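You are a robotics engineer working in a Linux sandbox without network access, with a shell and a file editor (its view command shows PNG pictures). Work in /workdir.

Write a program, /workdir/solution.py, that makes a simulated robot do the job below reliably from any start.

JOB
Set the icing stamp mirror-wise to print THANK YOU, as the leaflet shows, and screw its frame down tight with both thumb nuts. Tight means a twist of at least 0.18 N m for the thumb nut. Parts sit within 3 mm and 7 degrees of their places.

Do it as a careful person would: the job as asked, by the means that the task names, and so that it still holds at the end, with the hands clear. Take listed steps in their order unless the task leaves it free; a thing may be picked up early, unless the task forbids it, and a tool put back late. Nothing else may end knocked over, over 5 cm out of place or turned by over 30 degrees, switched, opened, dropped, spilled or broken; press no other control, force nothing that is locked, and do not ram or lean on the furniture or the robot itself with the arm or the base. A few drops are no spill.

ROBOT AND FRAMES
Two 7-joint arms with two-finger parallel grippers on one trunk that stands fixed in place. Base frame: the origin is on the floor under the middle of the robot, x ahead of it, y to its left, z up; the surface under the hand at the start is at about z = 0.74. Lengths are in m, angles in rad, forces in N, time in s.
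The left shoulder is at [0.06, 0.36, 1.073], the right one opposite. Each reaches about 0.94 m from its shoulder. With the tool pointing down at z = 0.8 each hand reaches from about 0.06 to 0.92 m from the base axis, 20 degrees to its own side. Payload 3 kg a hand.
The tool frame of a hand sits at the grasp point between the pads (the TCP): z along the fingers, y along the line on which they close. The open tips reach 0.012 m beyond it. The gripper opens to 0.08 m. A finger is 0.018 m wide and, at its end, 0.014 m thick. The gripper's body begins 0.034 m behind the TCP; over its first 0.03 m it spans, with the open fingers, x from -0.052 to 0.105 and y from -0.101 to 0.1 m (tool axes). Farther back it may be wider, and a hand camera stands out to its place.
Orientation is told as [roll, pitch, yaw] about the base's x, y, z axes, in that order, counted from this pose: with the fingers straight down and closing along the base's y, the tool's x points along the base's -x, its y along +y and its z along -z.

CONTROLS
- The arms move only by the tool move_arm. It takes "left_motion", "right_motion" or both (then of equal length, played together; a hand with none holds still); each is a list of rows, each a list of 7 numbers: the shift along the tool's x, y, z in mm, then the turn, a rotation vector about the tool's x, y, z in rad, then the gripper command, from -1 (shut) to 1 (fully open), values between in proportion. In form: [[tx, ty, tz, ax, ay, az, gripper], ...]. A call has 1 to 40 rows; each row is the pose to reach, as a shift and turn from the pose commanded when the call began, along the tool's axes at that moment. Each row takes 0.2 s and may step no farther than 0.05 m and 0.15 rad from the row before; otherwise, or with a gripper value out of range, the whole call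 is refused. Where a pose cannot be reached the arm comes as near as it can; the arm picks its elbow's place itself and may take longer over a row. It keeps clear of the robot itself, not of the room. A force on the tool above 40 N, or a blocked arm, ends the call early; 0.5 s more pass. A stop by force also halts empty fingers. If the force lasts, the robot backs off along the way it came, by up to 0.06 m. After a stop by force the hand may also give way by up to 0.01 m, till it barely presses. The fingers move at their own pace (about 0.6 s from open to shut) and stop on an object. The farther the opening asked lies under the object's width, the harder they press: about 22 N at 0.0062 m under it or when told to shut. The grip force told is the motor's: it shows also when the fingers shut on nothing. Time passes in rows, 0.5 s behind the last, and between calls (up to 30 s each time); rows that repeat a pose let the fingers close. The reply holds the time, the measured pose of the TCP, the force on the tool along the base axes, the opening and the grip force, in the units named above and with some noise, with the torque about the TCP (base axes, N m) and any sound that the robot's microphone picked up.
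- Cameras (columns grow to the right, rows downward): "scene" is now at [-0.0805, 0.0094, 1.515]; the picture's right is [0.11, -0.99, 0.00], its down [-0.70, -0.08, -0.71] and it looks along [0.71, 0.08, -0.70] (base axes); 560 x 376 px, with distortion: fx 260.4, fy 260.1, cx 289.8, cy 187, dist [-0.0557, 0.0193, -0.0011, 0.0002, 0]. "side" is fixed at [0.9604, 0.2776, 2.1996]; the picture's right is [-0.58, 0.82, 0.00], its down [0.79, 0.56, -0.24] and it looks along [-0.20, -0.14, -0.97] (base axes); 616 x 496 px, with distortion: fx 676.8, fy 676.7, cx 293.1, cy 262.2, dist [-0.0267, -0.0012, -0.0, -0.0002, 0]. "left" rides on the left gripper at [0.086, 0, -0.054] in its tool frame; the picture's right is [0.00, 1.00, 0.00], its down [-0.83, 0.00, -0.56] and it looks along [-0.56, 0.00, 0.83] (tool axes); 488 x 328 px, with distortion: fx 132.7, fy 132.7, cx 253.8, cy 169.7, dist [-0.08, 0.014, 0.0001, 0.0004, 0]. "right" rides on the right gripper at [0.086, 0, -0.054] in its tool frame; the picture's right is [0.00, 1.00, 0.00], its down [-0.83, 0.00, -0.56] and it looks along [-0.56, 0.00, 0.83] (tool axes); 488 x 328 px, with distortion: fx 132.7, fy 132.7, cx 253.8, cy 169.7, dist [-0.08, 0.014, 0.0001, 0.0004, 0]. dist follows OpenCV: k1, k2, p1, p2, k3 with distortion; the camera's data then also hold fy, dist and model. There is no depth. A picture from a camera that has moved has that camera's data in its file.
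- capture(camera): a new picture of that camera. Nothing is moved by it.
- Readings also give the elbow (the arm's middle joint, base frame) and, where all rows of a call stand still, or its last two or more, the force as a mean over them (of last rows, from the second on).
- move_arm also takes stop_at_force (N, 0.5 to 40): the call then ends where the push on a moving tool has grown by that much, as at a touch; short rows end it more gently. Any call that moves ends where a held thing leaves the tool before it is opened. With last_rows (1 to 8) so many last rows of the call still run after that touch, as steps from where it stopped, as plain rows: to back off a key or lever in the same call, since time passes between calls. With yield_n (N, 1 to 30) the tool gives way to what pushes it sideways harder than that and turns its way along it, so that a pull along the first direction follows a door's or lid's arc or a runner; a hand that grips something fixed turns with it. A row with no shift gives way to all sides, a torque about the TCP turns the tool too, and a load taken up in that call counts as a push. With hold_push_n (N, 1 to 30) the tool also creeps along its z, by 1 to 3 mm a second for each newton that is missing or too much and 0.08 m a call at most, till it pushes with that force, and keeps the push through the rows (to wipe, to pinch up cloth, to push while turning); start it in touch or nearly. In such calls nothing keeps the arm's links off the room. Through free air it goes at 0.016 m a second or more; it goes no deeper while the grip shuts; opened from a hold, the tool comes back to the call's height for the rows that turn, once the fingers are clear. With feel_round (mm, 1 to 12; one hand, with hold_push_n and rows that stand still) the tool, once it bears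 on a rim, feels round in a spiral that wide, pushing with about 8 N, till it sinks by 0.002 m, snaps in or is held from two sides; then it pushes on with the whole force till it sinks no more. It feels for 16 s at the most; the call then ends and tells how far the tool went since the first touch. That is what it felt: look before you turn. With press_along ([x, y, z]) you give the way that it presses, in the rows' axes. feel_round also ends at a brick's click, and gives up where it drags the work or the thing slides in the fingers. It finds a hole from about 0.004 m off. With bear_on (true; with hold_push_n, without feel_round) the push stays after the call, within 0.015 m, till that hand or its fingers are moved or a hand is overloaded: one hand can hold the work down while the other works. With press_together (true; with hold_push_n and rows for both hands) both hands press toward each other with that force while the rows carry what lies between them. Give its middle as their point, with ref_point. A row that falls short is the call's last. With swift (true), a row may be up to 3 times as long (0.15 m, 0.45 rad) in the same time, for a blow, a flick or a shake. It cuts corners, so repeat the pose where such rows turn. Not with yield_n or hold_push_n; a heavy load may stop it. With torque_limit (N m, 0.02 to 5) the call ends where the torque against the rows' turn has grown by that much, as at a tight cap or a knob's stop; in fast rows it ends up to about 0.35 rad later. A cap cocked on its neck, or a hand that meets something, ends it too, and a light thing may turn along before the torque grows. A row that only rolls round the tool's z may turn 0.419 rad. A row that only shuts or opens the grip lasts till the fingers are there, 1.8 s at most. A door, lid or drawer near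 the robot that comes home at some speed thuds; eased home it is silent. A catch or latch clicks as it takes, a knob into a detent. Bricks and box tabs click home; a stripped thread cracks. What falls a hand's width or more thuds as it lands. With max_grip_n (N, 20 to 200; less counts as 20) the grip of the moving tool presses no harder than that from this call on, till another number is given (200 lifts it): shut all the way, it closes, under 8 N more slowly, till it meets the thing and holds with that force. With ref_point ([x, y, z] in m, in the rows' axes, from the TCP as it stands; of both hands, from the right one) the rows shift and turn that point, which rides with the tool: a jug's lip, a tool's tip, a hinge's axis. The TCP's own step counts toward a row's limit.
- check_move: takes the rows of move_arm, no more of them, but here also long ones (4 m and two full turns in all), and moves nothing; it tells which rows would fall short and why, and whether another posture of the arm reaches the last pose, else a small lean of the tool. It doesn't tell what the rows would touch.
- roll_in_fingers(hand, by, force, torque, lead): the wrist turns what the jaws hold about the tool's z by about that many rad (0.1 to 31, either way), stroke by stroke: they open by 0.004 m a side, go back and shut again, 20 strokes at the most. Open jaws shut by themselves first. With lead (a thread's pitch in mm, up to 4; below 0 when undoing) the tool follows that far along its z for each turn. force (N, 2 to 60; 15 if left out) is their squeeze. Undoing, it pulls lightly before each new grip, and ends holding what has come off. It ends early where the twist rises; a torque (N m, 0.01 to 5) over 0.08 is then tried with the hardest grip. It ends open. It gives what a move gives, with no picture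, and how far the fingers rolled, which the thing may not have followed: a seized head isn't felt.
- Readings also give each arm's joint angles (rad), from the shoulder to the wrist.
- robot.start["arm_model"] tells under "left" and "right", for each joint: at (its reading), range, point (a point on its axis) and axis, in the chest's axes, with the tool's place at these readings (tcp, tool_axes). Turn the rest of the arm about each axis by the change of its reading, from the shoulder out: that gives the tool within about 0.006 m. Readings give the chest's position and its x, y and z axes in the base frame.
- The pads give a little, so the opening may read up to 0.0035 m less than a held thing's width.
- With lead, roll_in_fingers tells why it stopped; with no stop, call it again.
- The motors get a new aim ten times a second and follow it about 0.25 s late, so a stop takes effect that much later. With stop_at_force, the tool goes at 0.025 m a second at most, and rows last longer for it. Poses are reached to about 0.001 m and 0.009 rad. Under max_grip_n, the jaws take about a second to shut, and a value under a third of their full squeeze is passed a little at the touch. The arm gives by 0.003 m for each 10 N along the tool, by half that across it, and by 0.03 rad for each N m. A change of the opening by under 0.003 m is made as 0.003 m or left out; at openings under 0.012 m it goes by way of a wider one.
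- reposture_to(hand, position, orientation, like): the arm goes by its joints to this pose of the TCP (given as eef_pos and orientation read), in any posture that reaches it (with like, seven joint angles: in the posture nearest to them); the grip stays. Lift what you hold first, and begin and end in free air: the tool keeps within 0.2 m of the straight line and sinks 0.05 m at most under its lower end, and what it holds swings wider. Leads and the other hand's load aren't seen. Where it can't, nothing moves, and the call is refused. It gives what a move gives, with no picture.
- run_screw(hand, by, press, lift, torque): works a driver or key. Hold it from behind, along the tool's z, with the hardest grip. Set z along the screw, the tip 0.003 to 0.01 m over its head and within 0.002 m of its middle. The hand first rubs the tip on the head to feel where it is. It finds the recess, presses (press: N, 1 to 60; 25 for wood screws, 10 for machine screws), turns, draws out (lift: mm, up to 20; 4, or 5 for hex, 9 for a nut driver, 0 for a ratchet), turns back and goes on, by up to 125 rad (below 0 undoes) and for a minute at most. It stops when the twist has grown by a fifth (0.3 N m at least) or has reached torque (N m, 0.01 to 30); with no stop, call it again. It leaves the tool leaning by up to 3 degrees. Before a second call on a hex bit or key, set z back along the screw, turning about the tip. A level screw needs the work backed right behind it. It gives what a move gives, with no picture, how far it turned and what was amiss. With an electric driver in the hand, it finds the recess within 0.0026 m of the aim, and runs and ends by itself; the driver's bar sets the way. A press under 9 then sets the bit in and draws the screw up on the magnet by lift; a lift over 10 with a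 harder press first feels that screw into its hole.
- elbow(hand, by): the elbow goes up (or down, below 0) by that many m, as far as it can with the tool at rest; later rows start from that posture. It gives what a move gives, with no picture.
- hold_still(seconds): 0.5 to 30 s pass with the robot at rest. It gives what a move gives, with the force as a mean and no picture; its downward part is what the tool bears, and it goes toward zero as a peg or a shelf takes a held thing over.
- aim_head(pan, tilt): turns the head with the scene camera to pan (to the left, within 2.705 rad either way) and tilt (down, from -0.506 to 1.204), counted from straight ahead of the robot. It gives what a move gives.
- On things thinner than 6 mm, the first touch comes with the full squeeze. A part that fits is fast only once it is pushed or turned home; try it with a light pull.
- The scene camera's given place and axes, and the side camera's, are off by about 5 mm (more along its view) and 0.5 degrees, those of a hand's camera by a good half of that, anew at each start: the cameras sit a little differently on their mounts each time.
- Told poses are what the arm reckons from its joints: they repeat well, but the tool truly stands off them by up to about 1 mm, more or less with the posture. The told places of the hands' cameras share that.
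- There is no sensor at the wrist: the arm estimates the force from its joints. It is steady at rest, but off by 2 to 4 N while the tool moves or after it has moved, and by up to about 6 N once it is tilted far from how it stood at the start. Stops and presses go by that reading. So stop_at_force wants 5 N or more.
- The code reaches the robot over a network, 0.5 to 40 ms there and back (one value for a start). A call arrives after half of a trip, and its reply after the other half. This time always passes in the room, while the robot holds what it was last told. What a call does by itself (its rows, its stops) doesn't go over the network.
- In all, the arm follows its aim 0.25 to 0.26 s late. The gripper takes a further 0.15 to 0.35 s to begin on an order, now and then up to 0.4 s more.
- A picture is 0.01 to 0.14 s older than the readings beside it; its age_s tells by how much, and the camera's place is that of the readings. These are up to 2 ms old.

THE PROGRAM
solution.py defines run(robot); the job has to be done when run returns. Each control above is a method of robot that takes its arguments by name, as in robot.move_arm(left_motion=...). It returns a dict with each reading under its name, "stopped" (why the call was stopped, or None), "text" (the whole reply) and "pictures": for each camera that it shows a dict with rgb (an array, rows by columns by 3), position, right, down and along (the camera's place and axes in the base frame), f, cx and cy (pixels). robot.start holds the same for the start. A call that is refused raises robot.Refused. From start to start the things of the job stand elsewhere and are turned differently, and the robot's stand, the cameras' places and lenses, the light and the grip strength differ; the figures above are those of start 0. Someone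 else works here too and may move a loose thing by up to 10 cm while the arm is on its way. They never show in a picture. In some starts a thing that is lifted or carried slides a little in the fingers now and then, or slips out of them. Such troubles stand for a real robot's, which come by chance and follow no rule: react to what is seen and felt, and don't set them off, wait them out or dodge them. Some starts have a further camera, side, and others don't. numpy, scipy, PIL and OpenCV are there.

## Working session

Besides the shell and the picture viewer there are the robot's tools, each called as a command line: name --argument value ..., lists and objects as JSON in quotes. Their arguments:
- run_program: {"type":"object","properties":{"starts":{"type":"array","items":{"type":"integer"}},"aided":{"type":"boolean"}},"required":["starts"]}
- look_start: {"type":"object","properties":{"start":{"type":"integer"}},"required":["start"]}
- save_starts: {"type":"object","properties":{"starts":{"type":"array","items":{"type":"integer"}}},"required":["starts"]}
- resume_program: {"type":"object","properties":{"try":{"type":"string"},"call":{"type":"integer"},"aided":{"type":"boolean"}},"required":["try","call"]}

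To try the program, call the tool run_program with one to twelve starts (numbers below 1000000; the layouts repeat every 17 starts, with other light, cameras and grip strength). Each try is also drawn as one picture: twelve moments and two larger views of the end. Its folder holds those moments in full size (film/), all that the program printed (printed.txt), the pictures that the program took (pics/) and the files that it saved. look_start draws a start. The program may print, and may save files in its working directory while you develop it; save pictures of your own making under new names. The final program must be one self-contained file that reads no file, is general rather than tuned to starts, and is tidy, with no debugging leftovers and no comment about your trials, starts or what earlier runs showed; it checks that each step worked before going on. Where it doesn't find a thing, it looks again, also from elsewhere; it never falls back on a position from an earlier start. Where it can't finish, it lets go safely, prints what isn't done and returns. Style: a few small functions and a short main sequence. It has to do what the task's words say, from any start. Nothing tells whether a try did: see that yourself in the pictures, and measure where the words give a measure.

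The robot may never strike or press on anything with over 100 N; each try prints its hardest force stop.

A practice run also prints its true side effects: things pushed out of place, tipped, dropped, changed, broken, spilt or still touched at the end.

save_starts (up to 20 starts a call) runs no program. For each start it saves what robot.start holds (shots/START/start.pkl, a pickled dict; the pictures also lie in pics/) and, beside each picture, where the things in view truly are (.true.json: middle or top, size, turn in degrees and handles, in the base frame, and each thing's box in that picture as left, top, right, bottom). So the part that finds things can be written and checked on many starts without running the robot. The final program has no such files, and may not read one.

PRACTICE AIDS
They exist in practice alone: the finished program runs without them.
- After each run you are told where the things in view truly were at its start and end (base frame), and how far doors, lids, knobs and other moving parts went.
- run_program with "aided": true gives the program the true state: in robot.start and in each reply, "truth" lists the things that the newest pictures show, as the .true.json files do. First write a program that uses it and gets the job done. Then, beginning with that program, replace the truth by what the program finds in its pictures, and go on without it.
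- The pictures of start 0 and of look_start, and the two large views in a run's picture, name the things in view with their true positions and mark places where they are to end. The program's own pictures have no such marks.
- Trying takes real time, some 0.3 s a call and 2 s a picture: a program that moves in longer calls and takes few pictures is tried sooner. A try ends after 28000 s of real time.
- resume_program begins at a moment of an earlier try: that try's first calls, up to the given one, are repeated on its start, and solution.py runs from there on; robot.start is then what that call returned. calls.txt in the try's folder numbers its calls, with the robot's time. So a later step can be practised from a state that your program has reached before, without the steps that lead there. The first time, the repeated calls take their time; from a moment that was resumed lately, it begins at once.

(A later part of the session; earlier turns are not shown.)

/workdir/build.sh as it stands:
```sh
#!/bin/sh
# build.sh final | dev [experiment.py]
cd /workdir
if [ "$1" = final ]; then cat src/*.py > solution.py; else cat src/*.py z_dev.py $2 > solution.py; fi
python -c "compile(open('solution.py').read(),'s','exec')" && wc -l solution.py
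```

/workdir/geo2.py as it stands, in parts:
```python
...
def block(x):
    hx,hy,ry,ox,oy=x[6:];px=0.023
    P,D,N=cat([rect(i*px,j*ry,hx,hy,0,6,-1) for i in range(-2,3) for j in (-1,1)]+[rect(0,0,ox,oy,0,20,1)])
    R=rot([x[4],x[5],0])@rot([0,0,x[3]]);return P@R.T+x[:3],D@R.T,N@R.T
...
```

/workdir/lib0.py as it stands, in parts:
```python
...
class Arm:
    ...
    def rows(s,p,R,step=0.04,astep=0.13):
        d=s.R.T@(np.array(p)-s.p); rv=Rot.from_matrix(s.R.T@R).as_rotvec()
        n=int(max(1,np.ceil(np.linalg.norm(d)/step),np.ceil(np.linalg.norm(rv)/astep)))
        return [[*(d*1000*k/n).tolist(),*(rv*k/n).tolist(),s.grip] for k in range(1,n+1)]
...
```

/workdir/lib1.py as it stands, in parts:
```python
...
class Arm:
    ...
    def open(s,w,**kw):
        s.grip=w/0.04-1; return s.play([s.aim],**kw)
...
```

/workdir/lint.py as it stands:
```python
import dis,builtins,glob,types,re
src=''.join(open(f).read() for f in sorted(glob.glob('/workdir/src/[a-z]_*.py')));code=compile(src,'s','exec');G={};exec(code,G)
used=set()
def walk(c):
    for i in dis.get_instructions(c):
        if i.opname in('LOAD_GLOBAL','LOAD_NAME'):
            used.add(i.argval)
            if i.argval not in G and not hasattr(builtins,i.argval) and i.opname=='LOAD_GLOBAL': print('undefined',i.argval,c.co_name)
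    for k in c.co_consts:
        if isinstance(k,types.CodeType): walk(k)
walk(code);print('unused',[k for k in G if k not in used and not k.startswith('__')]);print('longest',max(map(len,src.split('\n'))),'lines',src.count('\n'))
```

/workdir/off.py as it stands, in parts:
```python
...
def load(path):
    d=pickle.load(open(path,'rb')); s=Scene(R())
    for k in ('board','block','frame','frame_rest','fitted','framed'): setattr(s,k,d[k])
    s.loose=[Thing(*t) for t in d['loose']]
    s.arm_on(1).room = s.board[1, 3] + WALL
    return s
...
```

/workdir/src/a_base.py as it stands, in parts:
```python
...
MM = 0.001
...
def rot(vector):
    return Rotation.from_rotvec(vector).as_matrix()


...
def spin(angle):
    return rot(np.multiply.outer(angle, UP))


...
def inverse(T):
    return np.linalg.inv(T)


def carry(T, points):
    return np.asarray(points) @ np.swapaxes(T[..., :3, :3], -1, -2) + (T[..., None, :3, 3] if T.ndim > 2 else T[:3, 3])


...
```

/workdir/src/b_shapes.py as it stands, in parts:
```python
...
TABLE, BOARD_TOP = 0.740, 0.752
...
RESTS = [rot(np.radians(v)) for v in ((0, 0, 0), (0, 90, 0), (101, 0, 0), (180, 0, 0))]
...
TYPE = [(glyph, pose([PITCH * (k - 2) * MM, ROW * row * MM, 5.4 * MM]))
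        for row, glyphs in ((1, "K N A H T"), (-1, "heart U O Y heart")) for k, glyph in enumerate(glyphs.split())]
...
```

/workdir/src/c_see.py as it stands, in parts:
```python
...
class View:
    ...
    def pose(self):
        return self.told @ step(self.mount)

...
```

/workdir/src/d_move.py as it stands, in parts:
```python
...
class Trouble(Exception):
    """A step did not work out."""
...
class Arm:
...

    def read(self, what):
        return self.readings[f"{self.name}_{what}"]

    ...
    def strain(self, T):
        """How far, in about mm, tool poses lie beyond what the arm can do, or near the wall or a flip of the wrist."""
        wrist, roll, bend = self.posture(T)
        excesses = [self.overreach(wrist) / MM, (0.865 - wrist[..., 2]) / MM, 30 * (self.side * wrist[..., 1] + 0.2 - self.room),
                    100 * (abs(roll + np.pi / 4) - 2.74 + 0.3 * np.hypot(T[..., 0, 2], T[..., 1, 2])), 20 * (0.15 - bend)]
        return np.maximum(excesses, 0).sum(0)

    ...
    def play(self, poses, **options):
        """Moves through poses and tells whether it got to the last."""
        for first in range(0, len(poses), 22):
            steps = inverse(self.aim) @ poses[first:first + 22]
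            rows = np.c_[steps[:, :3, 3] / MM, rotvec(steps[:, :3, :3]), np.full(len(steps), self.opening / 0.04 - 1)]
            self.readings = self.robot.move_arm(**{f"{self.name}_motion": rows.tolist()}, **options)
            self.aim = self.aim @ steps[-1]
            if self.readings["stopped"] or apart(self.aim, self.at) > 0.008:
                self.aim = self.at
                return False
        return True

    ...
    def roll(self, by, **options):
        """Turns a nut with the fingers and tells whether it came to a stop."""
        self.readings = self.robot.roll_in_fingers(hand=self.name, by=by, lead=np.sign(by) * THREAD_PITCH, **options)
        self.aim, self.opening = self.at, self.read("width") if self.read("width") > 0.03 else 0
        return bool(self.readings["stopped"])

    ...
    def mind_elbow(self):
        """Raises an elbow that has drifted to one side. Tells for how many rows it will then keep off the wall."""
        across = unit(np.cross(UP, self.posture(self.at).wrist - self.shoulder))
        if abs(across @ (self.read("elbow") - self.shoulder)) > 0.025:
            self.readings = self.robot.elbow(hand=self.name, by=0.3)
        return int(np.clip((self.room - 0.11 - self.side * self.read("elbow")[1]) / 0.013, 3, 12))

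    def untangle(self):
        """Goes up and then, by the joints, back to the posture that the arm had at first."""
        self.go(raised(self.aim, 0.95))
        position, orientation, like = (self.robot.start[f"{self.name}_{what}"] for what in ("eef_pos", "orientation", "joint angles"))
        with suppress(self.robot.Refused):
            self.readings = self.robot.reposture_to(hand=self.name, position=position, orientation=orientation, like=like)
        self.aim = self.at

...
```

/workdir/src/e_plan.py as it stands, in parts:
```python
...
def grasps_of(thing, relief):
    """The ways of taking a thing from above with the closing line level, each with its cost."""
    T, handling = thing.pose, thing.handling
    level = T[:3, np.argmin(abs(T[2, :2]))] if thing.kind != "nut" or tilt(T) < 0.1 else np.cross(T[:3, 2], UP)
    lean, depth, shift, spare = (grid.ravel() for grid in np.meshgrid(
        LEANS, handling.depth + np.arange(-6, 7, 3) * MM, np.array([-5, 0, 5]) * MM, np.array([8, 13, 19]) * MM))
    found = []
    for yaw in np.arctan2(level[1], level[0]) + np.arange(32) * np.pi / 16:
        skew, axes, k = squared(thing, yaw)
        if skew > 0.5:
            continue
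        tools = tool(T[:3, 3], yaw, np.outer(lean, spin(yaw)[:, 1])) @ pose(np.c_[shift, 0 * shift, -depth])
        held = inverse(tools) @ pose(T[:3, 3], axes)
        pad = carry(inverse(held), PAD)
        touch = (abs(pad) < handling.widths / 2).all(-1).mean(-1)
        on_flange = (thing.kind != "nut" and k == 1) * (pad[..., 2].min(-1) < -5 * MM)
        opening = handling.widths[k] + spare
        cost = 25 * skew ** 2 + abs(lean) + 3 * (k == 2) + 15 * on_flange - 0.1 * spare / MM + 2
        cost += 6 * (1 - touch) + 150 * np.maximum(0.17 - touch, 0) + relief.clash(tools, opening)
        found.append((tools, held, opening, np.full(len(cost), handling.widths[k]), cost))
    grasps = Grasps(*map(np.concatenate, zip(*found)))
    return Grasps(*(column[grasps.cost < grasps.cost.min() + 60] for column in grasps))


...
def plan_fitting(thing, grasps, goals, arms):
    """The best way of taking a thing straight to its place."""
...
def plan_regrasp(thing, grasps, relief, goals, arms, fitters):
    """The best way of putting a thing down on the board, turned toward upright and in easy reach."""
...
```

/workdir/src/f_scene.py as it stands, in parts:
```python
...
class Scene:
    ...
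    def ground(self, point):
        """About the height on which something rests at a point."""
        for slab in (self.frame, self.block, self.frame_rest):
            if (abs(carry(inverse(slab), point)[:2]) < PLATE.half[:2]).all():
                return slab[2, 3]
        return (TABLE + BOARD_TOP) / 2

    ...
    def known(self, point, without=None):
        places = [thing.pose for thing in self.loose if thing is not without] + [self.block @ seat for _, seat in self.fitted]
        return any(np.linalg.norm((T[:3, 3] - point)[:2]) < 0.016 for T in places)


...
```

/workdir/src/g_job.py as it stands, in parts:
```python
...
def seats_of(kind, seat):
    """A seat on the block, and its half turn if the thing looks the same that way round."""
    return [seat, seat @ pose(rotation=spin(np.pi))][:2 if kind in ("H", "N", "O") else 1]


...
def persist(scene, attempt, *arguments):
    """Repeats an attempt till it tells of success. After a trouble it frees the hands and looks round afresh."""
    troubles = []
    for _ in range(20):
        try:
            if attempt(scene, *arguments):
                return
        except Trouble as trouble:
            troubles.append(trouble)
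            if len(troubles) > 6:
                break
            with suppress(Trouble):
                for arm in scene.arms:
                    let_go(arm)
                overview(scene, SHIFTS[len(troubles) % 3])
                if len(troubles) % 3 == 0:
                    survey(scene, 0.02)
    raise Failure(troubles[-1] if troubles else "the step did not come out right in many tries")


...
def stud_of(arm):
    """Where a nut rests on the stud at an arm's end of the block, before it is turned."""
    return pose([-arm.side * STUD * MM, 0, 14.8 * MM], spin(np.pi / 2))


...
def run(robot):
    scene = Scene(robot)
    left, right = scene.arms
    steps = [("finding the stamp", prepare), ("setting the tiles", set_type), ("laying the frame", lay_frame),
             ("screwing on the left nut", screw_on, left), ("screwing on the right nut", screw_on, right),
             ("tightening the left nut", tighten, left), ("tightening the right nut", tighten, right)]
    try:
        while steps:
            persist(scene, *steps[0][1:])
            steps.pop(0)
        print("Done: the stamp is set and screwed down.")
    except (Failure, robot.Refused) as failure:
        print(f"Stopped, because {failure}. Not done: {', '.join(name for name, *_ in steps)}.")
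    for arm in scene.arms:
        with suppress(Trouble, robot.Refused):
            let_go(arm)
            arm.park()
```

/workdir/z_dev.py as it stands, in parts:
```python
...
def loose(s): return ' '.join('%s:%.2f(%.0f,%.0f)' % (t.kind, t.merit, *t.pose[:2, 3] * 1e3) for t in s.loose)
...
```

```bash
cd /workdir; grep -v "  locate\|   true\|stopped in row.*torque" runs/039_start67/log.txt | cut -c1-260
```

```text
[0 0s] STATE tightenleft
[6 1963s]   go True (705.9 -143.4 792.6 yaw 88.3 lean -26) err [0.86 0.36 1.3 ] F [0.2, 2.2, 4.0]
[13 1972s]   go True (747.5 41.3 797.4 yaw -1.9 lean 0) err [-1.45 -0.47  0.8 ] F [-0.9, -1.4, -1.7]
[13 1972s]  holder [[0.7075, -0.143, 0.7938], [-1.3, 1.2, 12.4], [-0.007, -0.452, 1.55], [0.3499, -0.3939, 1.219]] (744.5 -52.7 776.6 yaw -91.9 tilt 0.0)
[14 1973s] INJECTED
[18 1976s] TROUBLE in wring the other hand does not hold the block down
[18 1976s] let_go left False
[19 1977s] let_go right False
[33 1995s] overview (707.5 -52.6 752.0 yaw -91.7 tilt 0.0) (743.9 -52.6 776.6 yaw -91.9 tilt 0.0) (743.9 -52.6 779.5 yaw -91.9 tilt 0.0)
[33 1995s] STATE tightenleft
[39 2004s]   go True (706.7 -142.9 792.6 yaw 88.0 lean -26) err [-0.42 -0.79  1.4 ] F [0.2, -0.1, 3.1]
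[45 2013s]   go True (747.8 41.2 797.4 yaw -1.7 lean 0) err [ 0.24 -0.57  0.2 ] F [0.8, -1.8, -0.9]
[45 2013s]  holder [[0.7071, -0.1438, 0.7938], [-1.4, 0.1, 11.0], [-0.002, -0.447, 1.536], [0.347, -0.3718, 1.229]] (745.0 -52.8 776.6 yaw -91.7 tilt 0.0)
[62 2030s]  wring (0.21, 3, 6) True
[82 2048s]  wring (0.35, 3, 6) True
[89 2057s]  gap left -1.867020709978462 thumb nut [0.755, 0.04, 0.785] yaw 156.0 tilt 0; thumb nut [0.743, -0.147, 0.785] yaw -174.0 tilt 0;
[89 2057s] tighten left True thumb nut [0.755, 0.04, 0.785] yaw 156.0 tilt 0; thumb nut [0.743, -0.147, 0.785] yaw -174.0 tilt 0; stamp block [0.749, -0.054, 0.771] yaw -94.0 tilt 0; stamp frame [0.749, -0.053, 0.784] yaw -93.0 tilt 0;
[89 2057s] STATE tightenright
[95 2066s]   go True (721.0 40.3 792.6 yaw -93.4 lean -26) err [0.74 0.68 1.9 ] F [-1.6, -0.1, 3.1]
[100 2074s]   go True (742.9 -147.4 797.4 yaw -3.5 lean 0) err [-0.83  0.31  0.4 ] F [1.8, -0.6, 1.0]
[100 2074s]  holder [[0.7227, 0.0407, 0.7944], [-4.4, 0.8, 13.0], [0.005, -0.449, -1.635], [0.365, 0.3299, 1.186]] (748.6 -53.6 776.6 yaw -93.5 tilt 0.0)
[120 2094s]  wring (0.21, 3, 6) True
[144 2126s]  wring (0.35, 3, 6) True
[151 2135s]  gap right -1.715331775488771 thumb nut [0.756, 0.04, 0.785] yaw 155.0 tilt 0; thumb nut [0.742, -0.148, 0.785] yaw 178.0 tilt 0;
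[151 2135s] tighten right True thumb nut [0.756, 0.04, 0.785] yaw 155.0 tilt 0; thumb nut [0.742, -0.148, 0.785] yaw 178.0 tilt 0; stamp block [0.749, -0.054, 0.771] yaw -94.0 tilt 0; stamp frame [0.749, -0.054, 0.784] yaw -94.0 tilt 0;
[151 2135s] STATE tightenleft
[157 2143s]   go True (708.3 -143.9 792.6 yaw 86.0 lean -26) err [ 0.47 -0.46  1.3 ] F [0.3, -1.7, 2.8]
[163 2152s]   go True (756.4 39.2 797.4 yaw -3.8 lean 0) err [0.3  0.38 0.9 ] F [0.6, -1.6, -0.6]
[163 2152s]  holder [[0.7097, -0.1444, 0.794], [-1.4, -0.5, 12.1], [-0.007, -0.454, 1.505], [0.3491, -0.3858, 1.2229]] (750.1 -54.6 776.6 yaw -93.8 tilt 0.0)
[180 2169s]  wring (0.21, 3, 6) True
[196 2186s]  wring (0.35, 3, 6) True
[203 2195s]  gap left -1.8687728877727627 thumb nut [0.763, 0.038, 0.785] yaw 153.0 tilt 0; thumb nut [0.744, -0.149, 0.785] yaw 176.0 tilt 0;
[203 2195s] tighten left True thumb nut [0.763, 0.038, 0.785] yaw 153.0 tilt 0; thumb nut [0.744, -0.149, 0.785] yaw 176.0 tilt 0; stamp block [0.753, -0.056, 0.771] yaw -96.0 tilt 0; stamp frame [0.753, -0.055, 0.784] yaw -95.0 tilt 0;
[203 2195s] STATE tightenright
[209 2204s]   go True (729.1 39.4 792.6 yaw -96.1 lean -26) err [ 0.23 -0.83  1.9 ] F [-2.2, -1.2, 3.2]
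[214 2213s]   go True (743.8 -149.4 797.4 yaw -5.9 lean 0) err [0.17 0.1  0.  ] F [1.9, 0.4, 0.7]
[214 2213s]  holder [[0.7304, 0.0386, 0.7945], [-2.9, -1.7, 11.9], [0.007, -0.448, -1.679], [0.368, 0.327, 1.177]] (753.5 -55.9 776.6 yaw -95.9 tilt 0.0)
[233 2235s]  wring (0.21, 3, 6) True
[273 2294s]  wring (0.35, 3, 6) True
[280 2303s]  gap right -1.5600043534270691 thumb nut [0.765, 0.037, 0.785] yaw 152.0 tilt 0; thumb nut [0.741, -0.149, 0.785] yaw 170.0 tilt 0;
[280 2303s] tighten right True thumb nut [0.765, 0.037, 0.785] yaw 152.0 tilt 0; thumb nut [0.741, -0.149, 0.785] yaw 170.0 tilt 0; stamp block [0.753, -0.056, 0.771] yaw -97.0 tilt 0; stamp frame [0.753, -0.056, 0.784] yaw -97.0 tilt 0;
[280 2303s] let_go right False
[282 2307s] let_go left False
[282 2307s] END real 626 cpu 5 pictures 45 rss 226 elbows 0.356 -0.3962 17 j5 0.291 j6 0.78
```

```bash
cd /workdir && python - <<'E'
p='src/d_move.py'; s=open(p).read()
def rep(old,new):
    global s
    assert s.count(old)==1, old
    s=s.replace(old,new)
rep('''    def read(self, what):
''','''    def call(self, control, **arguments):
        """Works one of the robot's controls and keeps the readings."""
        try:
            self.readings = getattr(self.robot, control)(**arguments)
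        except self.robot.Refused as refusal:
            raise Trouble(f"{control} was refused ({refusal})") from refusal

    def read(self, what):
''')
rep('''self.readings = self.robot.move_arm(**{f"{self.name}_motion": rows.tolist()}, **options)''','''self.call("move_arm", **{f"{self.name}_motion": rows.tolist()}, **options)''')
rep('''self.readings = self.robot.roll_in_fingers(hand=self.name,''','''self.call("roll_in_fingers", hand=self.name,''')
rep('''self.readings = self.robot.elbow(hand=self.name, by=0.3)''','''self.call("elbow", hand=self.name, by=0.3)''')
rep('''        with suppress(self.robot.Refused):
            self.readings = self.robot.reposture_to(hand=self.name,''','''        with suppress(Trouble):
            self.call("reposture_to", hand=self.name,''')
open(p,'w').write(s)
p='src/e_plan.py'; s=open(p).read()
rep("        if skew > 0.5:\n","        if skew > 0.5 and found:\n")
open(p,'w').write(s)
p='src/g_job.py'; s=open(p).read()
rep("except (Failure, robot.Refused) as failure:","except Failure as failure:")
rep("with suppress(Trouble, robot.Refused):","with suppress(Trouble):")
open(p,'w').write(s)
E
./build.sh dev; python lint.py; cat off.py | head -30; ls shots | head -30
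```

```text
1625 solution.py
unused ['run']
longest 138 lines 1507
"""offline scene from a state pickle"""
import pickle, sys, types, glob
src=''.join(open(f).read() for f in sorted(glob.glob('/workdir/src/*.py')))
exec(compile(src,'src','exec'))
np.set_printoptions(suppress=True, linewidth=220, precision=2)
class R:
    Refused=RuntimeError
    start=pickle.load(open('/workdir/shots/0/start.pkl','rb'))
def load(path):
    d=pickle.load(open(path,'rb')); s=Scene(R())
    for k in ('board','block','frame','frame_rest','fitted','framed'): setattr(s,k,d[k])
    s.loose=[Thing(*t) for t in d['loose']]
    s.arm_on(1).room = s.board[1, 3] + WALL
    return s
def ftool(T):
    l,y=lean_and_yaw(T); return '(%.1f %.1f %.1f yaw %.1f lean %.0f side %.0f)'%(*(T[:3,3]*1e3),np.degrees(y),np.degrees(l@spin(y)[:,1]),np.degrees(l@spin(y)[:,0]))
0
1
10
11
12
13
14
15
16
2
3
4
5
6
7
8
9
```

```bash
cd /workdir && cat > t21.py <<'E'
exec(open('off.py').read())
import time, traceback
rng=np.random.default_rng(int(sys.argv[1]))
firsts=[]
for d in sorted(glob.glob('runs/03[2368]_start*')):
    st=sorted(glob.glob(d+'/state_*.pkl'),key=lambda p:int(p.split('_')[-1][:-4]))
    firsts+=st[:1]+st[5:6]
t0=time.time(); n=bad=0
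while time.time()-t0<520:
    p=firsts[rng.integers(len(firsts))]; s=load(p)
    if not s.loose: continue
    th=s.loose[rng.integers(len(s.loose))]
    a=rng.uniform(0,6.28); xy=th.pose[:2,3]+rng.uniform(0.0,0.10)*np.array([np.cos(a),np.sin(a)])
    loc=carry(inverse(s.board),[*xy,0.75]); z=BOARD_TOP if (abs(loc[:2])<[.3,.165]).all() else TABLE
    if s.ground(np.r_[xy,z])>BOARD_TOP or s.known(np.r_[xy,z],th) or xy[0]>0.905 or xy[0]<0.5: continue
    mode=rng.integers(5)
    if th.kind=='nut':
        Rm=spin(rng.uniform(0,6.28))@rot([[0,0,0,np.pi/2,0.6][mode],0,0]); h=[5.5,5.5,5.5,13,11][mode]
    else:
        Rm=spin(rng.uniform(0,6.28))@(RESTS[mode] if mode<4 else Rotation.random(random_state=rng.integers(1e9)).as_matrix()); h=[10,10,11.5,13.5,15][mode]
        if mode: th.kind='tile'
    th.pose=pose([*xy,z+h*MM],Rm)
    kind=th.kind if th.kind!='tile' else 'T'
    arms=list(s.arms)
    if kind=='nut': fit_=[arms[rng.integers(2)]]; seat=stud_of(fit_[0])
    else: fit_=arms; seat=[t for g,t in TYPE if g==kind][0]
    goals=[s.block@x for x in seats_of(kind,seat)]
    try:
        grasps,relief=grasps_of(th,s.relief(th)),s.relief(th,without=th)
        plan=plan_fitting(th,grasps,goals,fit_)
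        if th.kind!=kind or plan.cost>15:
            rg=plan_regrasp(th,grasps,relief,goals,s.arms,fit_); plan=rg if th.kind!=kind or rg.cost<plan.cost else plan
        n+=1
        if plan.cost>110: bad+=plan.cost>200; print('%s %s mode %d xy %s board %s cost %.0f grasp %.0f strain %.1f'%(p[5:16],th.kind,mode,(xy*1e3).round(),(loc[:2]*1e3).round(),plan.cost,plan.grasp.cost,plan.arm.strain(plan.grasp.tool)),flush=True)
    except Exception: traceback.print_exc()
print(n,bad)
E
(OMP_NUM_THREADS=1 python t21.py 1 > o1.txt 2>&1 &) ; OMP_NUM_THREADS=1 python t21.py 2 > o2.txt 2>&1; sleep 5; tail -40 o1.txt; tail -40 o2.txt
```

```text
036_start35 tile mode 4 xy [893. 279.] board [-335.  188.] cost 156 grasp 81 strain 4.7
036_start50 tile mode 0 xy [806.  41.] board [-94.  98.] cost 258 grasp 64 strain 18.2
032_start0/ tile mode 0 xy [814. 171.] board [-51. 110.] cost 614 grasp 50 strain 55.2
036_start19 tile mode 0 xy [ 820. -198.] board [310. 112.] cost 125 grasp 11 strain 10.1
033_start43 tile mode 1 xy [880. -18.] board [114. 190.] cost 112 grasp 52 strain 3.2
036_start23 nut mode 3 xy [ 726. -136.] board [118.  19.] cost 239 grasp 12 strain 0.0
032_start43 T mode 0 xy [809. 117.] board [-21. 119.] cost 248 grasp 5 strain 23.1
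033_start43 tile mode 3 xy [ 900. -109.] board [205. 210.] cost 422 grasp 43 strain 34.8
033_start18 tile mode 4 xy [ 899. -157.] board [ 99. 194.] cost 1137 grasp 662 strain 44.5
032_start43 nut mode 3 xy [802.  70.] board [ 25. 112.] cost 116 grasp 92 strain 0.0
033_start48 tile mode 1 xy [825. 168.] board [-67. 105.] cost 138 grasp 111 strain 0.0
036_start27 tile mode 2 xy [784. -46.] board [56. 84.] cost 118 grasp 90 strain 0.0
032_start43 nut mode 2 xy [880.  10.] board [ 85. 190.] cost 221 grasp 45 strain 16.3
033_start18 tile mode 1 xy [801. -93.] board [36. 96.] cost 138 grasp 111 strain 0.0
032_start43 tile mode 3 xy [902.  -7.] board [103. 212.] cost 221 grasp 25 strain 16.7
032_start30 tile mode 4 xy [875. 401.] board [-300.  180.] cost 237 grasp 209 strain 0.0
036_start27 tile mode 3 xy [899. -14.] board [ 18. 198.] cost 203 grasp 39 strain 13.4
033_start21 tile mode 4 xy [905. -17.] board [ 16. 202.] cost 279 grasp 21 strain 23.0
038_start58 tile mode 1 xy [793. 213.] board [-111.   96.] cost 138 grasp 111 strain 0.0
032_start43 nut mode 2 xy [826.  50.] board [ 46. 137.] cost 144 grasp 131 strain 0.0
033_start32 heart mode 0 xy [866. -22.] board [ 31. 170.] cost 168 grasp 66 strain 8.9
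033_start43 tile mode 2 xy [815. 166.] board [-70. 125.] cost 409 grasp 78 strain 30.2
033_start43 tile mode 1 xy [894. -86.] board [182. 204.] cost 190 grasp 175 strain 0.0
032_start33 tile mode 1 xy [ 870. -387.] board [330. 176.] cost 226 grasp 12 strain 18.7
036_start27 tile mode 1 xy [896.  17.] board [-13. 193.] cost 123 grasp 24 strain 7.2
033_start43 nut mode 0 xy [873. -29.] board [124. 183.] cost 155 grasp 13 strain 12.9
036_start19 nut mode 2 xy [812. 166.] board [-54. 115.] cost 223 grasp 211 strain 0.0
038_start67 tile mode 2 xy [ 804. -106.] board [ 52. 100.] cost 261 grasp 10 strain 22.1
1263 15
032_start33 tile mode 3 xy [882. -55.] board [ -2. 176.] cost 163 grasp 52 strain 7.9
036_start46 tile mode 4 xy [880. -50.] board [ 58. 170.] cost 153 grasp 59 strain 6.6
033_start45 A mode 0 xy [902.   7.] board [ 79. 195.] cost 297 grasp 56 strain 22.8
032_start43 nut mode 4 xy [875.   3.] board [ 92. 185.] cost 111 grasp 41 strain 5.7
032_start33 tile mode 0 xy [ 840. -362.] board [307. 145.] cost 191 grasp 178 strain 0.0
033_start43 tile mode 1 xy [890.  18.] board [ 78. 200.] cost 173 grasp 62 strain 9.5
032_start33 tile mode 4 xy [877. -10.] board [-47. 168.] cost 126 grasp 26 strain 7.1
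033_start45 tile mode 2 xy [887.   2.] board [ 85. 180.] cost 227 grasp 54 strain 14.2
038_start59 nut mode 0 xy [885.  -3.] board [ 55. 184.] cost 265 grasp 23 strain 23.0
032_start31 tile mode 2 xy [826. 169.] board [-67. 110.] cost 117 grasp 90 strain 0.0
033_start21 tile mode 4 xy [890. -39.] board [ 38. 186.] cost 237 grasp 36 strain 17.3
036_start27 H mode 0 xy [801.  34.] board [-25.  98.] cost 133 grasp 121 strain 0.0
033_start43 tile mode 1 xy [ 902. -139.] board [235. 212.] cost 711 grasp 144 strain 55.3
033_start32 tile mode 2 xy [800. 102.] board [-95. 105.] cost 117 grasp 90 strain 0.0
032_start43 nut mode 3 xy [819.   1.] board [ 95. 129.] cost 233 grasp 6 strain 0.0
033_start43 H mode 0 xy [816.  84.] board [ 11. 126.] cost 146 grasp 112 strain 2.2
033_start32 heart mode 0 xy [803.  40.] board [-32. 108.] cost 135 grasp 123 strain 0.0
1257 6
```

```bash
cd /workdir && ./build.sh dev
```

```text
1625 solution.py
```

run_program --starts '[55,56,60,62,64,65]' --aided true

```text
start 55: the program ran to its end; ended at 2507 s after 1331 calls; force stops 0; side effects: none; picture: runs/040_start55/film.png
truly, at the start (base frame, m): stamp block middle [0.763, -0.003, 0.771], turned -89.0 degrees; letter t tile middle [0.643, 0.292, 0.764], turned -136.0 degrees; letter h tile middle [0.641, -0.246, 0.764], turned -46.0 degrees; letter a tile middle [0.874, -0.323, 0.75], turned 130.0 degrees; letter n tile middle [0.744, 0.212, 0.764], turned -136.0 degrees; letter k tile middle [0.837, 0.178, 0.764], turned 46.0 degrees; heart tile middle [0.672, -0.316, 0.758], turned -31.0 degrees; letter y tile middle [0.788, -0.213, 0.764], turned 5.0 degrees; letter o tile middle [0.554, 0.308, 0.757], turned -179.0 degrees; letter u tile middle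 [0.695, -0.244, 0.764], turned 71.0 degrees; heart tile middle [0.886, -0.052, 0.756], turned -66.0 degrees; stamp frame middle [0.608, -0.005, 0.771], turned -89.0 degrees; thumb nut middle [0.838, 0.265, 0.757], turned -64.0 degrees; thumb nut middle [0.605, -0.302, 0.757], turned -11.0 degrees; frame rest middle [0.608, -0.005, 0.758], turned -89.0 degrees; blue prep board middle [0.703, -0.004, 0.746], turned -89.0 degrees
truly, at the end (base frame, m): stamp block middle [0.751, -0.013, 0.771], turned -98.0 degrees; letter t tile middle [0.766, -0.061, 0.784], turned -98.0 degrees; letter h tile middle [0.77, -0.039, 0.784], turned 82.0 degrees; letter a tile middle [0.773, -0.016, 0.784], turned -98.0 degrees; letter n tile middle [0.776, 0.007, 0.784], turned 82.0 degrees; letter k tile middle [0.779, 0.03, 0.784], turned -98.0 degrees; heart tile middle [0.723, -0.056, 0.784], turned -98.0 degrees; letter y tile middle [0.726, -0.033, 0.784], turned -98.0 degrees; letter o tile middle [0.729, -0.01, 0.784], turned -98.0 degrees; letter u tile middle [0.732, 0.013, 0.784], turned -98.0 degrees; heart tile middle [0.735, 0.036, 0.784], turned -98.0 degrees; stamp frame middle [0.751, -0.012, 0.784], turned -98.0 degrees; thumb nut middle [0.738, -0.106, 0.785], turned -171.0 degrees; thumb nut middle [0.763, 0.081, 0.785], turned -69.0 degrees; door lever middle [0.389, 0.622, 1.021], turned to -0.0 degrees (shut 0.0, open 40.0)
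truly, parts that move: door lever turns from 0 (shut) to 40 (open) degrees: -0 at the start, -0 to -0 on the way, -0 at the end
Done: the stamp is set and screwed down.
grip 20.8 elbow 0.4212 troubles 0

start 56: the program ran to its end; ended at 1564 s after 870 calls; force stops 0; side effects: none; picture: runs/040_start56/film.png
truly, at the start (base frame, m): stamp block middle [0.763, 0.015, 0.771], turned -88.0 degrees; letter t tile middle [0.668, 0.148, 0.764], turned -2.0 degrees; letter h tile middle [0.889, -0.161, 0.757], turned -76.0 degrees; letter a tile middle [0.675, -0.194, 0.764], turned 156.0 degrees; letter n tile middle [0.69, 0.304, 0.764], turned 103.0 degrees; letter k tile middle [0.605, 0.337, 0.75], turned 120.0 degrees; heart tile middle [0.832, -0.202, 0.764], turned -175.0 degrees; letter y tile middle [0.607, -0.209, 0.764], turned -144.0 degrees; letter o tile middle [0.623, 0.147, 0.764], turned 170.0 degrees; letter u tile middle [0.764, -0.223, 0.764], turned 19.0 degrees; heart tile middle [0.842, 0.171, 0.764], turned -25.0 degrees; stamp frame middle [0.608, 0.01, 0.771], turned -88.0 degrees; thumb nut middle [0.602, 0.227, 0.757], turned 17.0 degrees; thumb nut middle [0.528, -0.124, 0.745], turned -111.0 degrees; frame rest middle [0.608, 0.01, 0.758], turned -88.0 degrees; blue prep board middle [0.703, 0.013, 0.746], turned -88.0 degrees
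truly, at the end (base frame, m): stamp block middle [0.749, 0.013, 0.771], turned -90.0 degrees; letter t tile middle [0.77, -0.033, 0.784], turned -90.0 degrees; letter h tile middle [0.771, -0.01, 0.784], turned 90.0 degrees; letter a tile middle [0.771, 0.013, 0.784], turned -91.0 degrees; letter n tile middle [0.771, 0.036, 0.784], turned -90.0 degrees; letter k tile middle [0.771, 0.059, 0.784], turned -90.0 degrees; heart tile middle [0.727, -0.033, 0.784], turned -90.0 degrees; letter y tile middle [0.726, -0.01, 0.784], turned -90.0 degrees; letter o tile middle [0.727, 0.013, 0.784], turned -90.0 degrees; letter u tile middle [0.727, 0.036, 0.784], turned -90.0 degrees; heart tile middle [0.726, 0.059, 0.784], turned -90.0 degrees; stamp frame middle [0.749, 0.013, 0.784], turned -90.0 degrees; thumb nut middle [0.749, 0.107, 0.785], turned -31.0 degrees; thumb nut middle [0.748, -0.081, 0.785], turned -147.0 degrees; door lever middle [0.389, 0.672, 1.021], turned to -0.0 degrees (shut 0.0, open 40.0)
truly, parts that move: door lever turns from 0 (shut) to 40 (open) degrees: -0 at the start, -0 to -0 on the way, -0 at the end
Done: the stamp is set and screwed down.
grip 44.8 elbow 0.4409 troubles 0

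start 60: the program ran to its end; ended at 9719 s after 4415 calls; force stops 0; side effects: tile y on the floor; picture: runs/040_start60/film.png
truly, at the start (base frame, m): stamp block middle [0.75, 0.095, 0.771], turned -90.0 degrees; letter t tile middle [0.839, 0.175, 0.764], turned -172.0 degrees; letter h tile middle [0.831, 0.071, 0.764], turned -138.0 degrees; letter a tile middle [0.796, -0.146, 0.764], turned -114.0 degrees; letter n tile middle [0.883, 0.345, 0.751], turned -111.0 degrees; letter k tile middle [0.707, 0.325, 0.764], turned -154.0 degrees; heart tile middle [0.758, -0.057, 0.764], turned 49.0 degrees; letter y tile middle [0.894, -0.129, 0.752], turned 174.0 degrees; letter o tile middle [0.574, 0.305, 0.764], turned -179.0 degrees; letter u tile middle [0.769, -0.227, 0.752], turned 170.0 degrees; heart tile middle [0.672, 0.255, 0.764], turned 64.0 degrees; stamp frame middle [0.595, 0.096, 0.771], turned -90.0 degrees; thumb nut middle [0.75, 0.25, 0.757], turned 3.0 degrees; thumb nut middle [0.832, -0.01, 0.757], turned 170.0 degrees; frame rest middle [0.595, 0.096, 0.758], turned -90.0 degrees; blue prep board middle [0.69, 0.096, 0.746], turned -90.0 degrees
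truly, at the end (base frame, m): stamp block middle [0.75, 0.095, 0.771], turned -90.0 degrees; letter t tile middle [0.772, 0.049, 0.784], turned -90.0 degrees; letter h tile middle [0.772, 0.073, 0.784], turned 90.0 degrees; letter a tile middle [0.771, 0.095, 0.784], turned -90.0 degrees; letter n tile middle [0.771, 0.118, 0.784], turned -90.0 degrees; letter k tile middle [0.771, 0.141, 0.784], turned -90.0 degrees; heart tile middle [0.758, -0.057, 0.764], turned 49.0 degrees; letter y tile middle [0.44, 0.109, 0.01], turned -73.0 degrees; letter o tile middle [0.728, 0.096, 0.784], turned -90.0 degrees; letter u tile middle [0.728, 0.119, 0.784], turned -90.0 degrees; heart tile middle [0.727, 0.142, 0.784], turned -90.0 degrees; stamp frame middle [0.595, 0.096, 0.771], turned -90.0 degrees; thumb nut middle [0.75, 0.25, 0.757], turned 3.0 degrees; thumb nut middle [0.832, -0.01, 0.757], turned 170.0 degrees; door lever middle [0.389, 0.722, 1.021], turned to -0.0 degrees (shut 0.0, open 40.0)
truly, parts that move: door lever turns from 0 (shut) to 40 (open) degrees: -0 at the start, -0 to -0 on the way, -0 at the end
Stopped, because the Y was not found. Not done: setting the tiles, laying the frame, screwing on the left nut, screwing on the right nut, tightening the left nut, tightening the right nut.
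grip 37.9 elbow 0.484 troubles 8

start 62: the program ran to its end; ended at 1983 s after 1085 calls; force stops 0; side effects: none; picture: runs/040_start62/film.png
truly, at the start (base frame, m): stamp block middle [0.77, 0.09, 0.771], turned -91.0 degrees; letter t tile middle [0.521, 0.373, 0.751], turned -120.0 degrees; letter h tile middle [0.663, -0.202, 0.764], turned -2.0 degrees; letter a tile middle [0.851, -0.032, 0.764], turned -19.0 degrees; letter n tile middle [0.777, 0.295, 0.764], turned 174.0 degrees; letter k tile middle [0.859, 0.038, 0.764], turned -122.0 degrees; heart tile middle [0.64, -0.054, 0.764], turned -38.0 degrees; letter y tile middle [0.519, 0.149, 0.75], turned -10.0 degrees; letter o tile middle [0.838, 0.401, 0.758], turned -39.0 degrees; letter u tile middle [0.697, -0.2, 0.764], turned -2.0 degrees; heart tile middle [0.552, 0.293, 0.764], turned -30.0 degrees; stamp frame middle [0.615, 0.093, 0.771], turned -91.0 degrees; thumb nut middle [0.666, 0.236, 0.757], turned -88.0 degrees; thumb nut middle [0.535, -0.072, 0.753], turned -58.0 degrees; frame rest middle [0.615, 0.093, 0.758], turned -91.0 degrees; blue prep board middle [0.71, 0.091, 0.746], turned -91.0 degrees
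truly, at the end (base frame, m): stamp block middle [0.778, 0.086, 0.771], turned -96.0 degrees; letter t tile middle [0.795, 0.038, 0.784], turned -96.0 degrees; letter h tile middle [0.797, 0.061, 0.784], turned -96.0 degrees; letter a tile middle [0.8, 0.084, 0.784], turned -97.0 degrees; letter n tile middle [0.802, 0.107, 0.784], turned -97.0 degrees; letter k tile middle [0.805, 0.129, 0.784], turned -97.0 degrees; heart tile middle [0.761, 0.135, 0.784], turned -96.0 degrees; letter y tile middle [0.754, 0.066, 0.784], turned -96.0 degrees; letter o tile middle [0.756, 0.089, 0.784], turned -97.0 degrees; letter u tile middle [0.759, 0.112, 0.784], turned -97.0 degrees; heart tile middle [0.751, 0.043, 0.784], turned -97.0 degrees; stamp frame middle [0.778, 0.087, 0.784], turned -96.0 degrees; thumb nut middle [0.788, 0.18, 0.785], turned -165.0 degrees; thumb nut middle [0.768, -0.007, 0.785], turned 46.0 degrees; door lever middle [0.389, 0.722, 1.021], turned to -0.0 degrees (shut 0.0, open 40.0)
truly, parts that move: door lever turns from 0 (shut) to 40 (open) degrees: -0 at the start, -0 to -0 on the way, -0 at the end
Done: the stamp is set and screwed down.
grip 36.8 elbow 0.4531 troubles 0

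start 64: the program ran to its end; ended at 1866 s after 984 calls; force stops 0; side effects: none; picture: runs/040_start64/film.png
truly, at the start (base frame, m): stamp block middle [0.758, 0.101, 0.771], turned -90.0 degrees; letter t tile middle [0.571, 0.341, 0.764], turned -163.0 degrees; letter h tile middle [0.856, -0.179, 0.764], turned 101.0 degrees; letter a tile middle [0.768, -0.087, 0.764], turned -92.0 degrees; letter n tile middle [0.638, -0.043, 0.764], turned 66.0 degrees; letter k tile middle [0.662, 0.398, 0.764], turned 88.0 degrees; heart tile middle [0.673, -0.196, 0.764], turned -159.0 degrees; letter y tile middle [0.825, -0.048, 0.764], turned 110.0 degrees; letter o tile middle [0.62, 0.432, 0.751], turned 156.0 degrees; letter u tile middle [0.727, -0.232, 0.752], turned 28.0 degrees; heart tile middle [0.79, 0.264, 0.764], turned -70.0 degrees; stamp frame middle [0.603, 0.099, 0.771], turned -90.0 degrees; thumb nut middle [0.785, 0.323, 0.757], turned -1.0 degrees; thumb nut middle [0.704, -0.049, 0.757], turned 143.0 degrees; frame rest middle [0.603, 0.099, 0.758], turned -90.0 degrees; blue prep board middle [0.698, 0.1, 0.746], turned -90.0 degrees
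truly, at the end (base frame, m): stamp block middle [0.768, 0.097, 0.771], turned -94.0 degrees; letter t tile middle [0.786, 0.049, 0.784], turned -94.0 degrees; letter h tile middle [0.788, 0.072, 0.784], turned 86.0 degrees; letter a tile middle [0.79, 0.095, 0.784], turned -94.0 degrees; letter n tile middle [0.792, 0.118, 0.784], turned 86.0 degrees; letter k tile middle [0.794, 0.141, 0.784], turned -95.0 degrees; heart tile middle [0.743, 0.053, 0.784], turned -94.0 degrees; letter y tile middle [0.745, 0.076, 0.784], turned -94.0 degrees; letter o tile middle [0.746, 0.099, 0.784], turned -94.0 degrees; letter u tile middle [0.748, 0.121, 0.784], turned -94.0 degrees; heart tile middle [0.75, 0.144, 0.784], turned -94.0 degrees; stamp frame middle [0.768, 0.097, 0.784], turned -95.0 degrees; thumb nut middle [0.775, 0.191, 0.785], turned -54.0 degrees; thumb nut middle [0.761, 0.003, 0.785], turned 94.0 degrees; door lever middle [0.389, 0.722, 1.021], turned to -0.0 degrees (shut 0.0, open 40.0)
truly, parts that move: door lever turns from 0 (shut) to 40 (open) degrees: -0 at the start, -0 to -0 on the way, -0 at the end
Done: the stamp is set and screwed down.
grip 41.9 elbow 0.492 troubles 2

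start 65: the program ran to its end; ended at 2155 s after 1280 calls; force stops 0; side effects: none; picture: runs/040_start65/film.png
truly, at the start (base frame, m): stamp block middle [0.779, 0.104, 0.771], turned -91.0 degrees; letter t tile middle [0.838, 0.395, 0.764], turned 72.0 degrees; letter h tile middle [0.873, 0.178, 0.764], turned -74.0 degrees; letter a tile middle [0.802, -0.127, 0.764], turned 114.0 degrees; letter n tile middle [0.623, 0.311, 0.764], turned -174.0 degrees; letter k tile middle [0.863, 0.232, 0.764], turned 26.0 degrees; heart tile middle [0.852, -0.091, 0.764], turned 94.0 degrees; letter y tile middle [0.751, -0.088, 0.764], turned 177.0 degrees; letter o tile middle [0.786, 0.273, 0.764], turned 40.0 degrees; letter u tile middle [0.695, -0.206, 0.758], turned 28.0 degrees; heart tile middle [0.574, 0.367, 0.764], turned 21.0 degrees; stamp frame middle [0.624, 0.108, 0.771], turned -91.0 degrees; thumb nut middle [0.552, 0.256, 0.753], turned -57.0 degrees; thumb nut middle [0.683, -0.083, 0.757], turned -71.0 degrees; frame rest middle [0.624, 0.108, 0.758], turned -91.0 degrees; blue prep board middle [0.719, 0.106, 0.746], turned -91.0 degrees
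truly, at the end (base frame, m): stamp block middle [0.774, 0.103, 0.771], turned -91.0 degrees; letter t tile middle [0.796, 0.057, 0.784], turned -91.0 degrees; letter h tile middle [0.796, 0.08, 0.784], turned 89.0 degrees; letter a tile middle [0.797, 0.103, 0.784], turned -91.0 degrees; letter n tile middle [0.797, 0.126, 0.784], turned -91.0 degrees; letter k tile middle [0.798, 0.149, 0.784], turned -91.0 degrees; heart tile middle [0.753, 0.15, 0.784], turned -91.0 degrees; letter y tile middle [0.752, 0.081, 0.784], turned -92.0 degrees; letter o tile middle [0.753, 0.104, 0.784], turned -91.0 degrees; letter u tile middle [0.753, 0.127, 0.784], turned -91.0 degrees; heart tile middle [0.752, 0.058, 0.784], turned -92.0 degrees; stamp frame middle [0.775, 0.103, 0.784], turned -91.0 degrees; thumb nut middle [0.777, 0.197, 0.785], turned 142.0 degrees; thumb nut middle [0.6, -0.139, 0.757], turned -149.0 degrees; door lever middle [0.389, 0.722, 1.021], turned to -0.0 degrees (shut 0.0, open 40.0)
truly, parts that move: door lever turns from 0 (shut) to 40 (open) degrees: -0 at the start, -0 to -0 on the way, -0 at the end
Stopped, because the left hand did not get to its place: stopped in row 7 (left hand): the held thing left the tool; the commanded pose is now the measured one. Not done: screwing on the right nut, tightening the left nut, tightening the right nut.
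grip 33.8 elbow 0.4182 troubles 5
```

```bash
cd /workdir; awk '/STATE bring Y/{f=1} f' runs/040_start60/log.txt | grep -v "  locate\|ELBOW" | head -40 | cut -c1-260; echo ......; grep -n "TROUBLE\|END" runs/040_start60/log.txt | cut -c1-200
```

```text
[606 973s] STATE bring Y
[626 1005s] noticed nut:0.87(832,-9) nut:0.83(751,251) heart:1.09(758,-55) tile:0.10(538,412) tile:0.07(529,-200) tile:0.06(850,389) tile:0.05(837,-218) tile:0.04(850,-200) nut:0.45(719,226) tile:0.61(894,-129)
[626 1005s] examine right tile -> tile 0.61 (894.1 -129.0 753.5 yaw 174.2 tilt 162.6) TRUE letter y tile d=[-0.1  0.  -1.5] yaw 174.0 tilt 155
[626 1005s]  fitting cost 2424.3
[626 1005s]  regrasp cost 48.6 right (571.1 337.1 773.8 yaw 45.0 lean -32)
[626 1005s]  take right (885.8 -127.8 763.5 yaw 171.5 lean 40) open 39 cost 20.3
[634 1029s]  held [-0.39  0.   13.1 ] width 0.0248 36.9
[640 1041s] STATE bring Y
[659 1072s] examine left tile -> tile 0.71 (577.6 341.0 762.1 yaw 58.2 tilt 88.7) TRUE letter y tile d=[ 1.4  1.  -0.1] yaw 33.0 tilt 90
[659 1072s]  fitting cost 1004.6
[659 1072s]  regrasp cost 18.7 left (580.5 346.5 775.8 yaw 45.0 lean 48)
[659 1072s]  take left (586.9 347.1 770.5 yaw -146.8 lean -32) open 39 cost 4.6
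[668 1093s]  held [-5.52  0.   13.19] width 0.0192 36.9
[673 1099s]     move_arm ['heard: thud', 'stopped in row 4 (left hand): the held thing left the tool; the commanded pose is now the measured one']
[673 1099s] TROUBLE in travel the left hand did not get to its place: stopped in row 4 (left hand): the held thing left the tool; the commanded pose is now the measured one
[673 1099s] let_go left False
[673 1099s] let_go right False
[674 1102s]     move_arm ['heard: thud']
[678 1108s]  spot_frame (595.1 96.1 767.0 yaw -90.1 tilt 0.0) 0.95 stamp frame [0.595, 0.096, 0.771] yaw -90.0 tilt 0;
[678 1108s] overview (690.3 96.1 752.0 yaw -89.9 tilt 0.0) (749.3 95.6 776.6 yaw -90.2 tilt 0.0) (595.1 96.1 767.0 yaw -90.1 tilt 0.0)
[678 1108s] STATE bring Y
[695 1137s] noticed nut:0.87(832,-9) nut:0.83(751,251) heart:1.09(758,-55) tile:0.10(538,412) tile:0.07(529,-200) tile:0.06(850,389) tile:0.05(837,-218) tile:0.04(850,-200) nut:0.45(719,226)
[695 1137s] examine left tile -> nothing TRUE thumb nut d=[166.  -97.1   0. ] yaw 3.0 tilt 0
[702 1159s]  spot_frame (595.2 96.2 767.0 yaw -90.1 tilt 0.0) 0.96 stamp frame [0.595, 0.096, 0.771] yaw -90.0 tilt 0;
[702 1159s] overview (689.3 96.0 752.0 yaw -89.9 tilt 0.0) (749.3 95.8 776.6 yaw -90.0 tilt 0.0) (595.2 96.2 767.0 yaw -90.1 tilt 0.0)
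[702 1159s] survey
[746 1215s] loose nut:0.87(832,-9) nut:0.83(751,251) heart:1.09(758,-55) tile:0.20(913,-158) tile:0.13(537,412) tile:0.10(529,-200) tile:0.08(850,389) tile:0.07(835,-220) tile:0.06(850,-199) tile:0.05(483,-203) tile:0.04(918,170)
[763 1276s] noticed nut:0.87(832,-9) nut:0.83(751,251) heart:1.09(758,-55) tile:0.13(537,412) tile:0.10(529,-200) tile:0.08(850,389) tile:0.07(835,-220) tile:0.06(850,-199) tile:0.05(483,-203) tile:0.04(918,170)
[763 1276s] examine right tile -> nothing TRUE thumb nut d=[-81. 148.   0.] yaw 170.0 tilt 0
[778 1316s] noticed nut:0.87(832,-9) nut:0.83(751,251) heart:1.09(758,-55) tile:0.10(529,-200) tile:0.08(850,389) tile:0.07(835,-220) tile:0.06(850,-199) tile:0.05(483,-203) tile:0.04(918,170)
[778 1316s] examine left tile -> nothing TRUE thumb nut d=[ 213.5 -162.     0. ] yaw 3.0 tilt 0
[795 1354s] noticed nut:0.87(832,-9) nut:0.83(751,251) heart:1.09(758,-55) tile:0.08(850,389) tile:0.07(835,-220) tile:0.06(850,-199) tile:0.05(483,-203) tile:0.04(918,170)
[795 1354s] examine right tile -> nothing TRUE heart tile d=[229. 143.   7.] yaw 49.0 tilt 0
[815 1397s] noticed nut:0.87(832,-9) nut:0.83(751,251) heart:1.09(758,-55) tile:0.07(835,-220) tile:0.06(850,-199) tile:0.05(483,-203) tile:0.04(918,170)
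[815 1397s] examine left tile -> nothing TRUE thumb nut d=[-100.  -139.5    0. ] yaw 3.0 tilt 0
[836 1440s] noticed nut:0.87(832,-9) nut:0.83(751,251) heart:1.09(758,-55) tile:0.05(483,-203) tile:0.04(918,170) tile:0.52(912,-117)
[836 1440s] examine right tile -> nothing TRUE heart tile d=[-77.  162.5   7. ] yaw 49.0 tilt 0
[851 1479s] noticed nut:0.87(832,-9) nut:0.83(751,251) heart:1.09(758,-55) tile:0.05(483,-203) tile:0.04(918,170)
[851 1479s] examine right tile -> nothing TRUE thumb nut d=[-79.5 106.8   0.4] yaw 170.0 tilt 0
[868 1524s] noticed nut:0.87(832,-9) nut:0.83(751,251) heart:1.09(758,-55) tile:0.04(918,170)
......
161:[561 886s] TROUBLE in travel the left hand did not get to its place: stopped in row 6 (left hand): the held thing left the tool; the commanded pose is now the measured one
202:[673 1099s] TROUBLE in travel the left hand did not get to its place: stopped in row 4 (left hand): the held thing left the tool; the commanded pose is now the measured one
277:[1189 2208s] TROUBLE in find the Y was not found
360:[1791 3601s] TROUBLE in find the Y was not found
457:[2473 5201s] TROUBLE in find the Y was not found
544:[3099 6631s] TROUBLE in find the Y was not found
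627:[3706 8043s] TROUBLE in find the Y was not found
720:[4411 9681s] TROUBLE in find the Y was not found
723:[4415 9719s] END real 9769 cpu 3983 pictures 1112 rss 950 elbows 0.484 -0.3931 745 j5 0.744 j6 0.265
```

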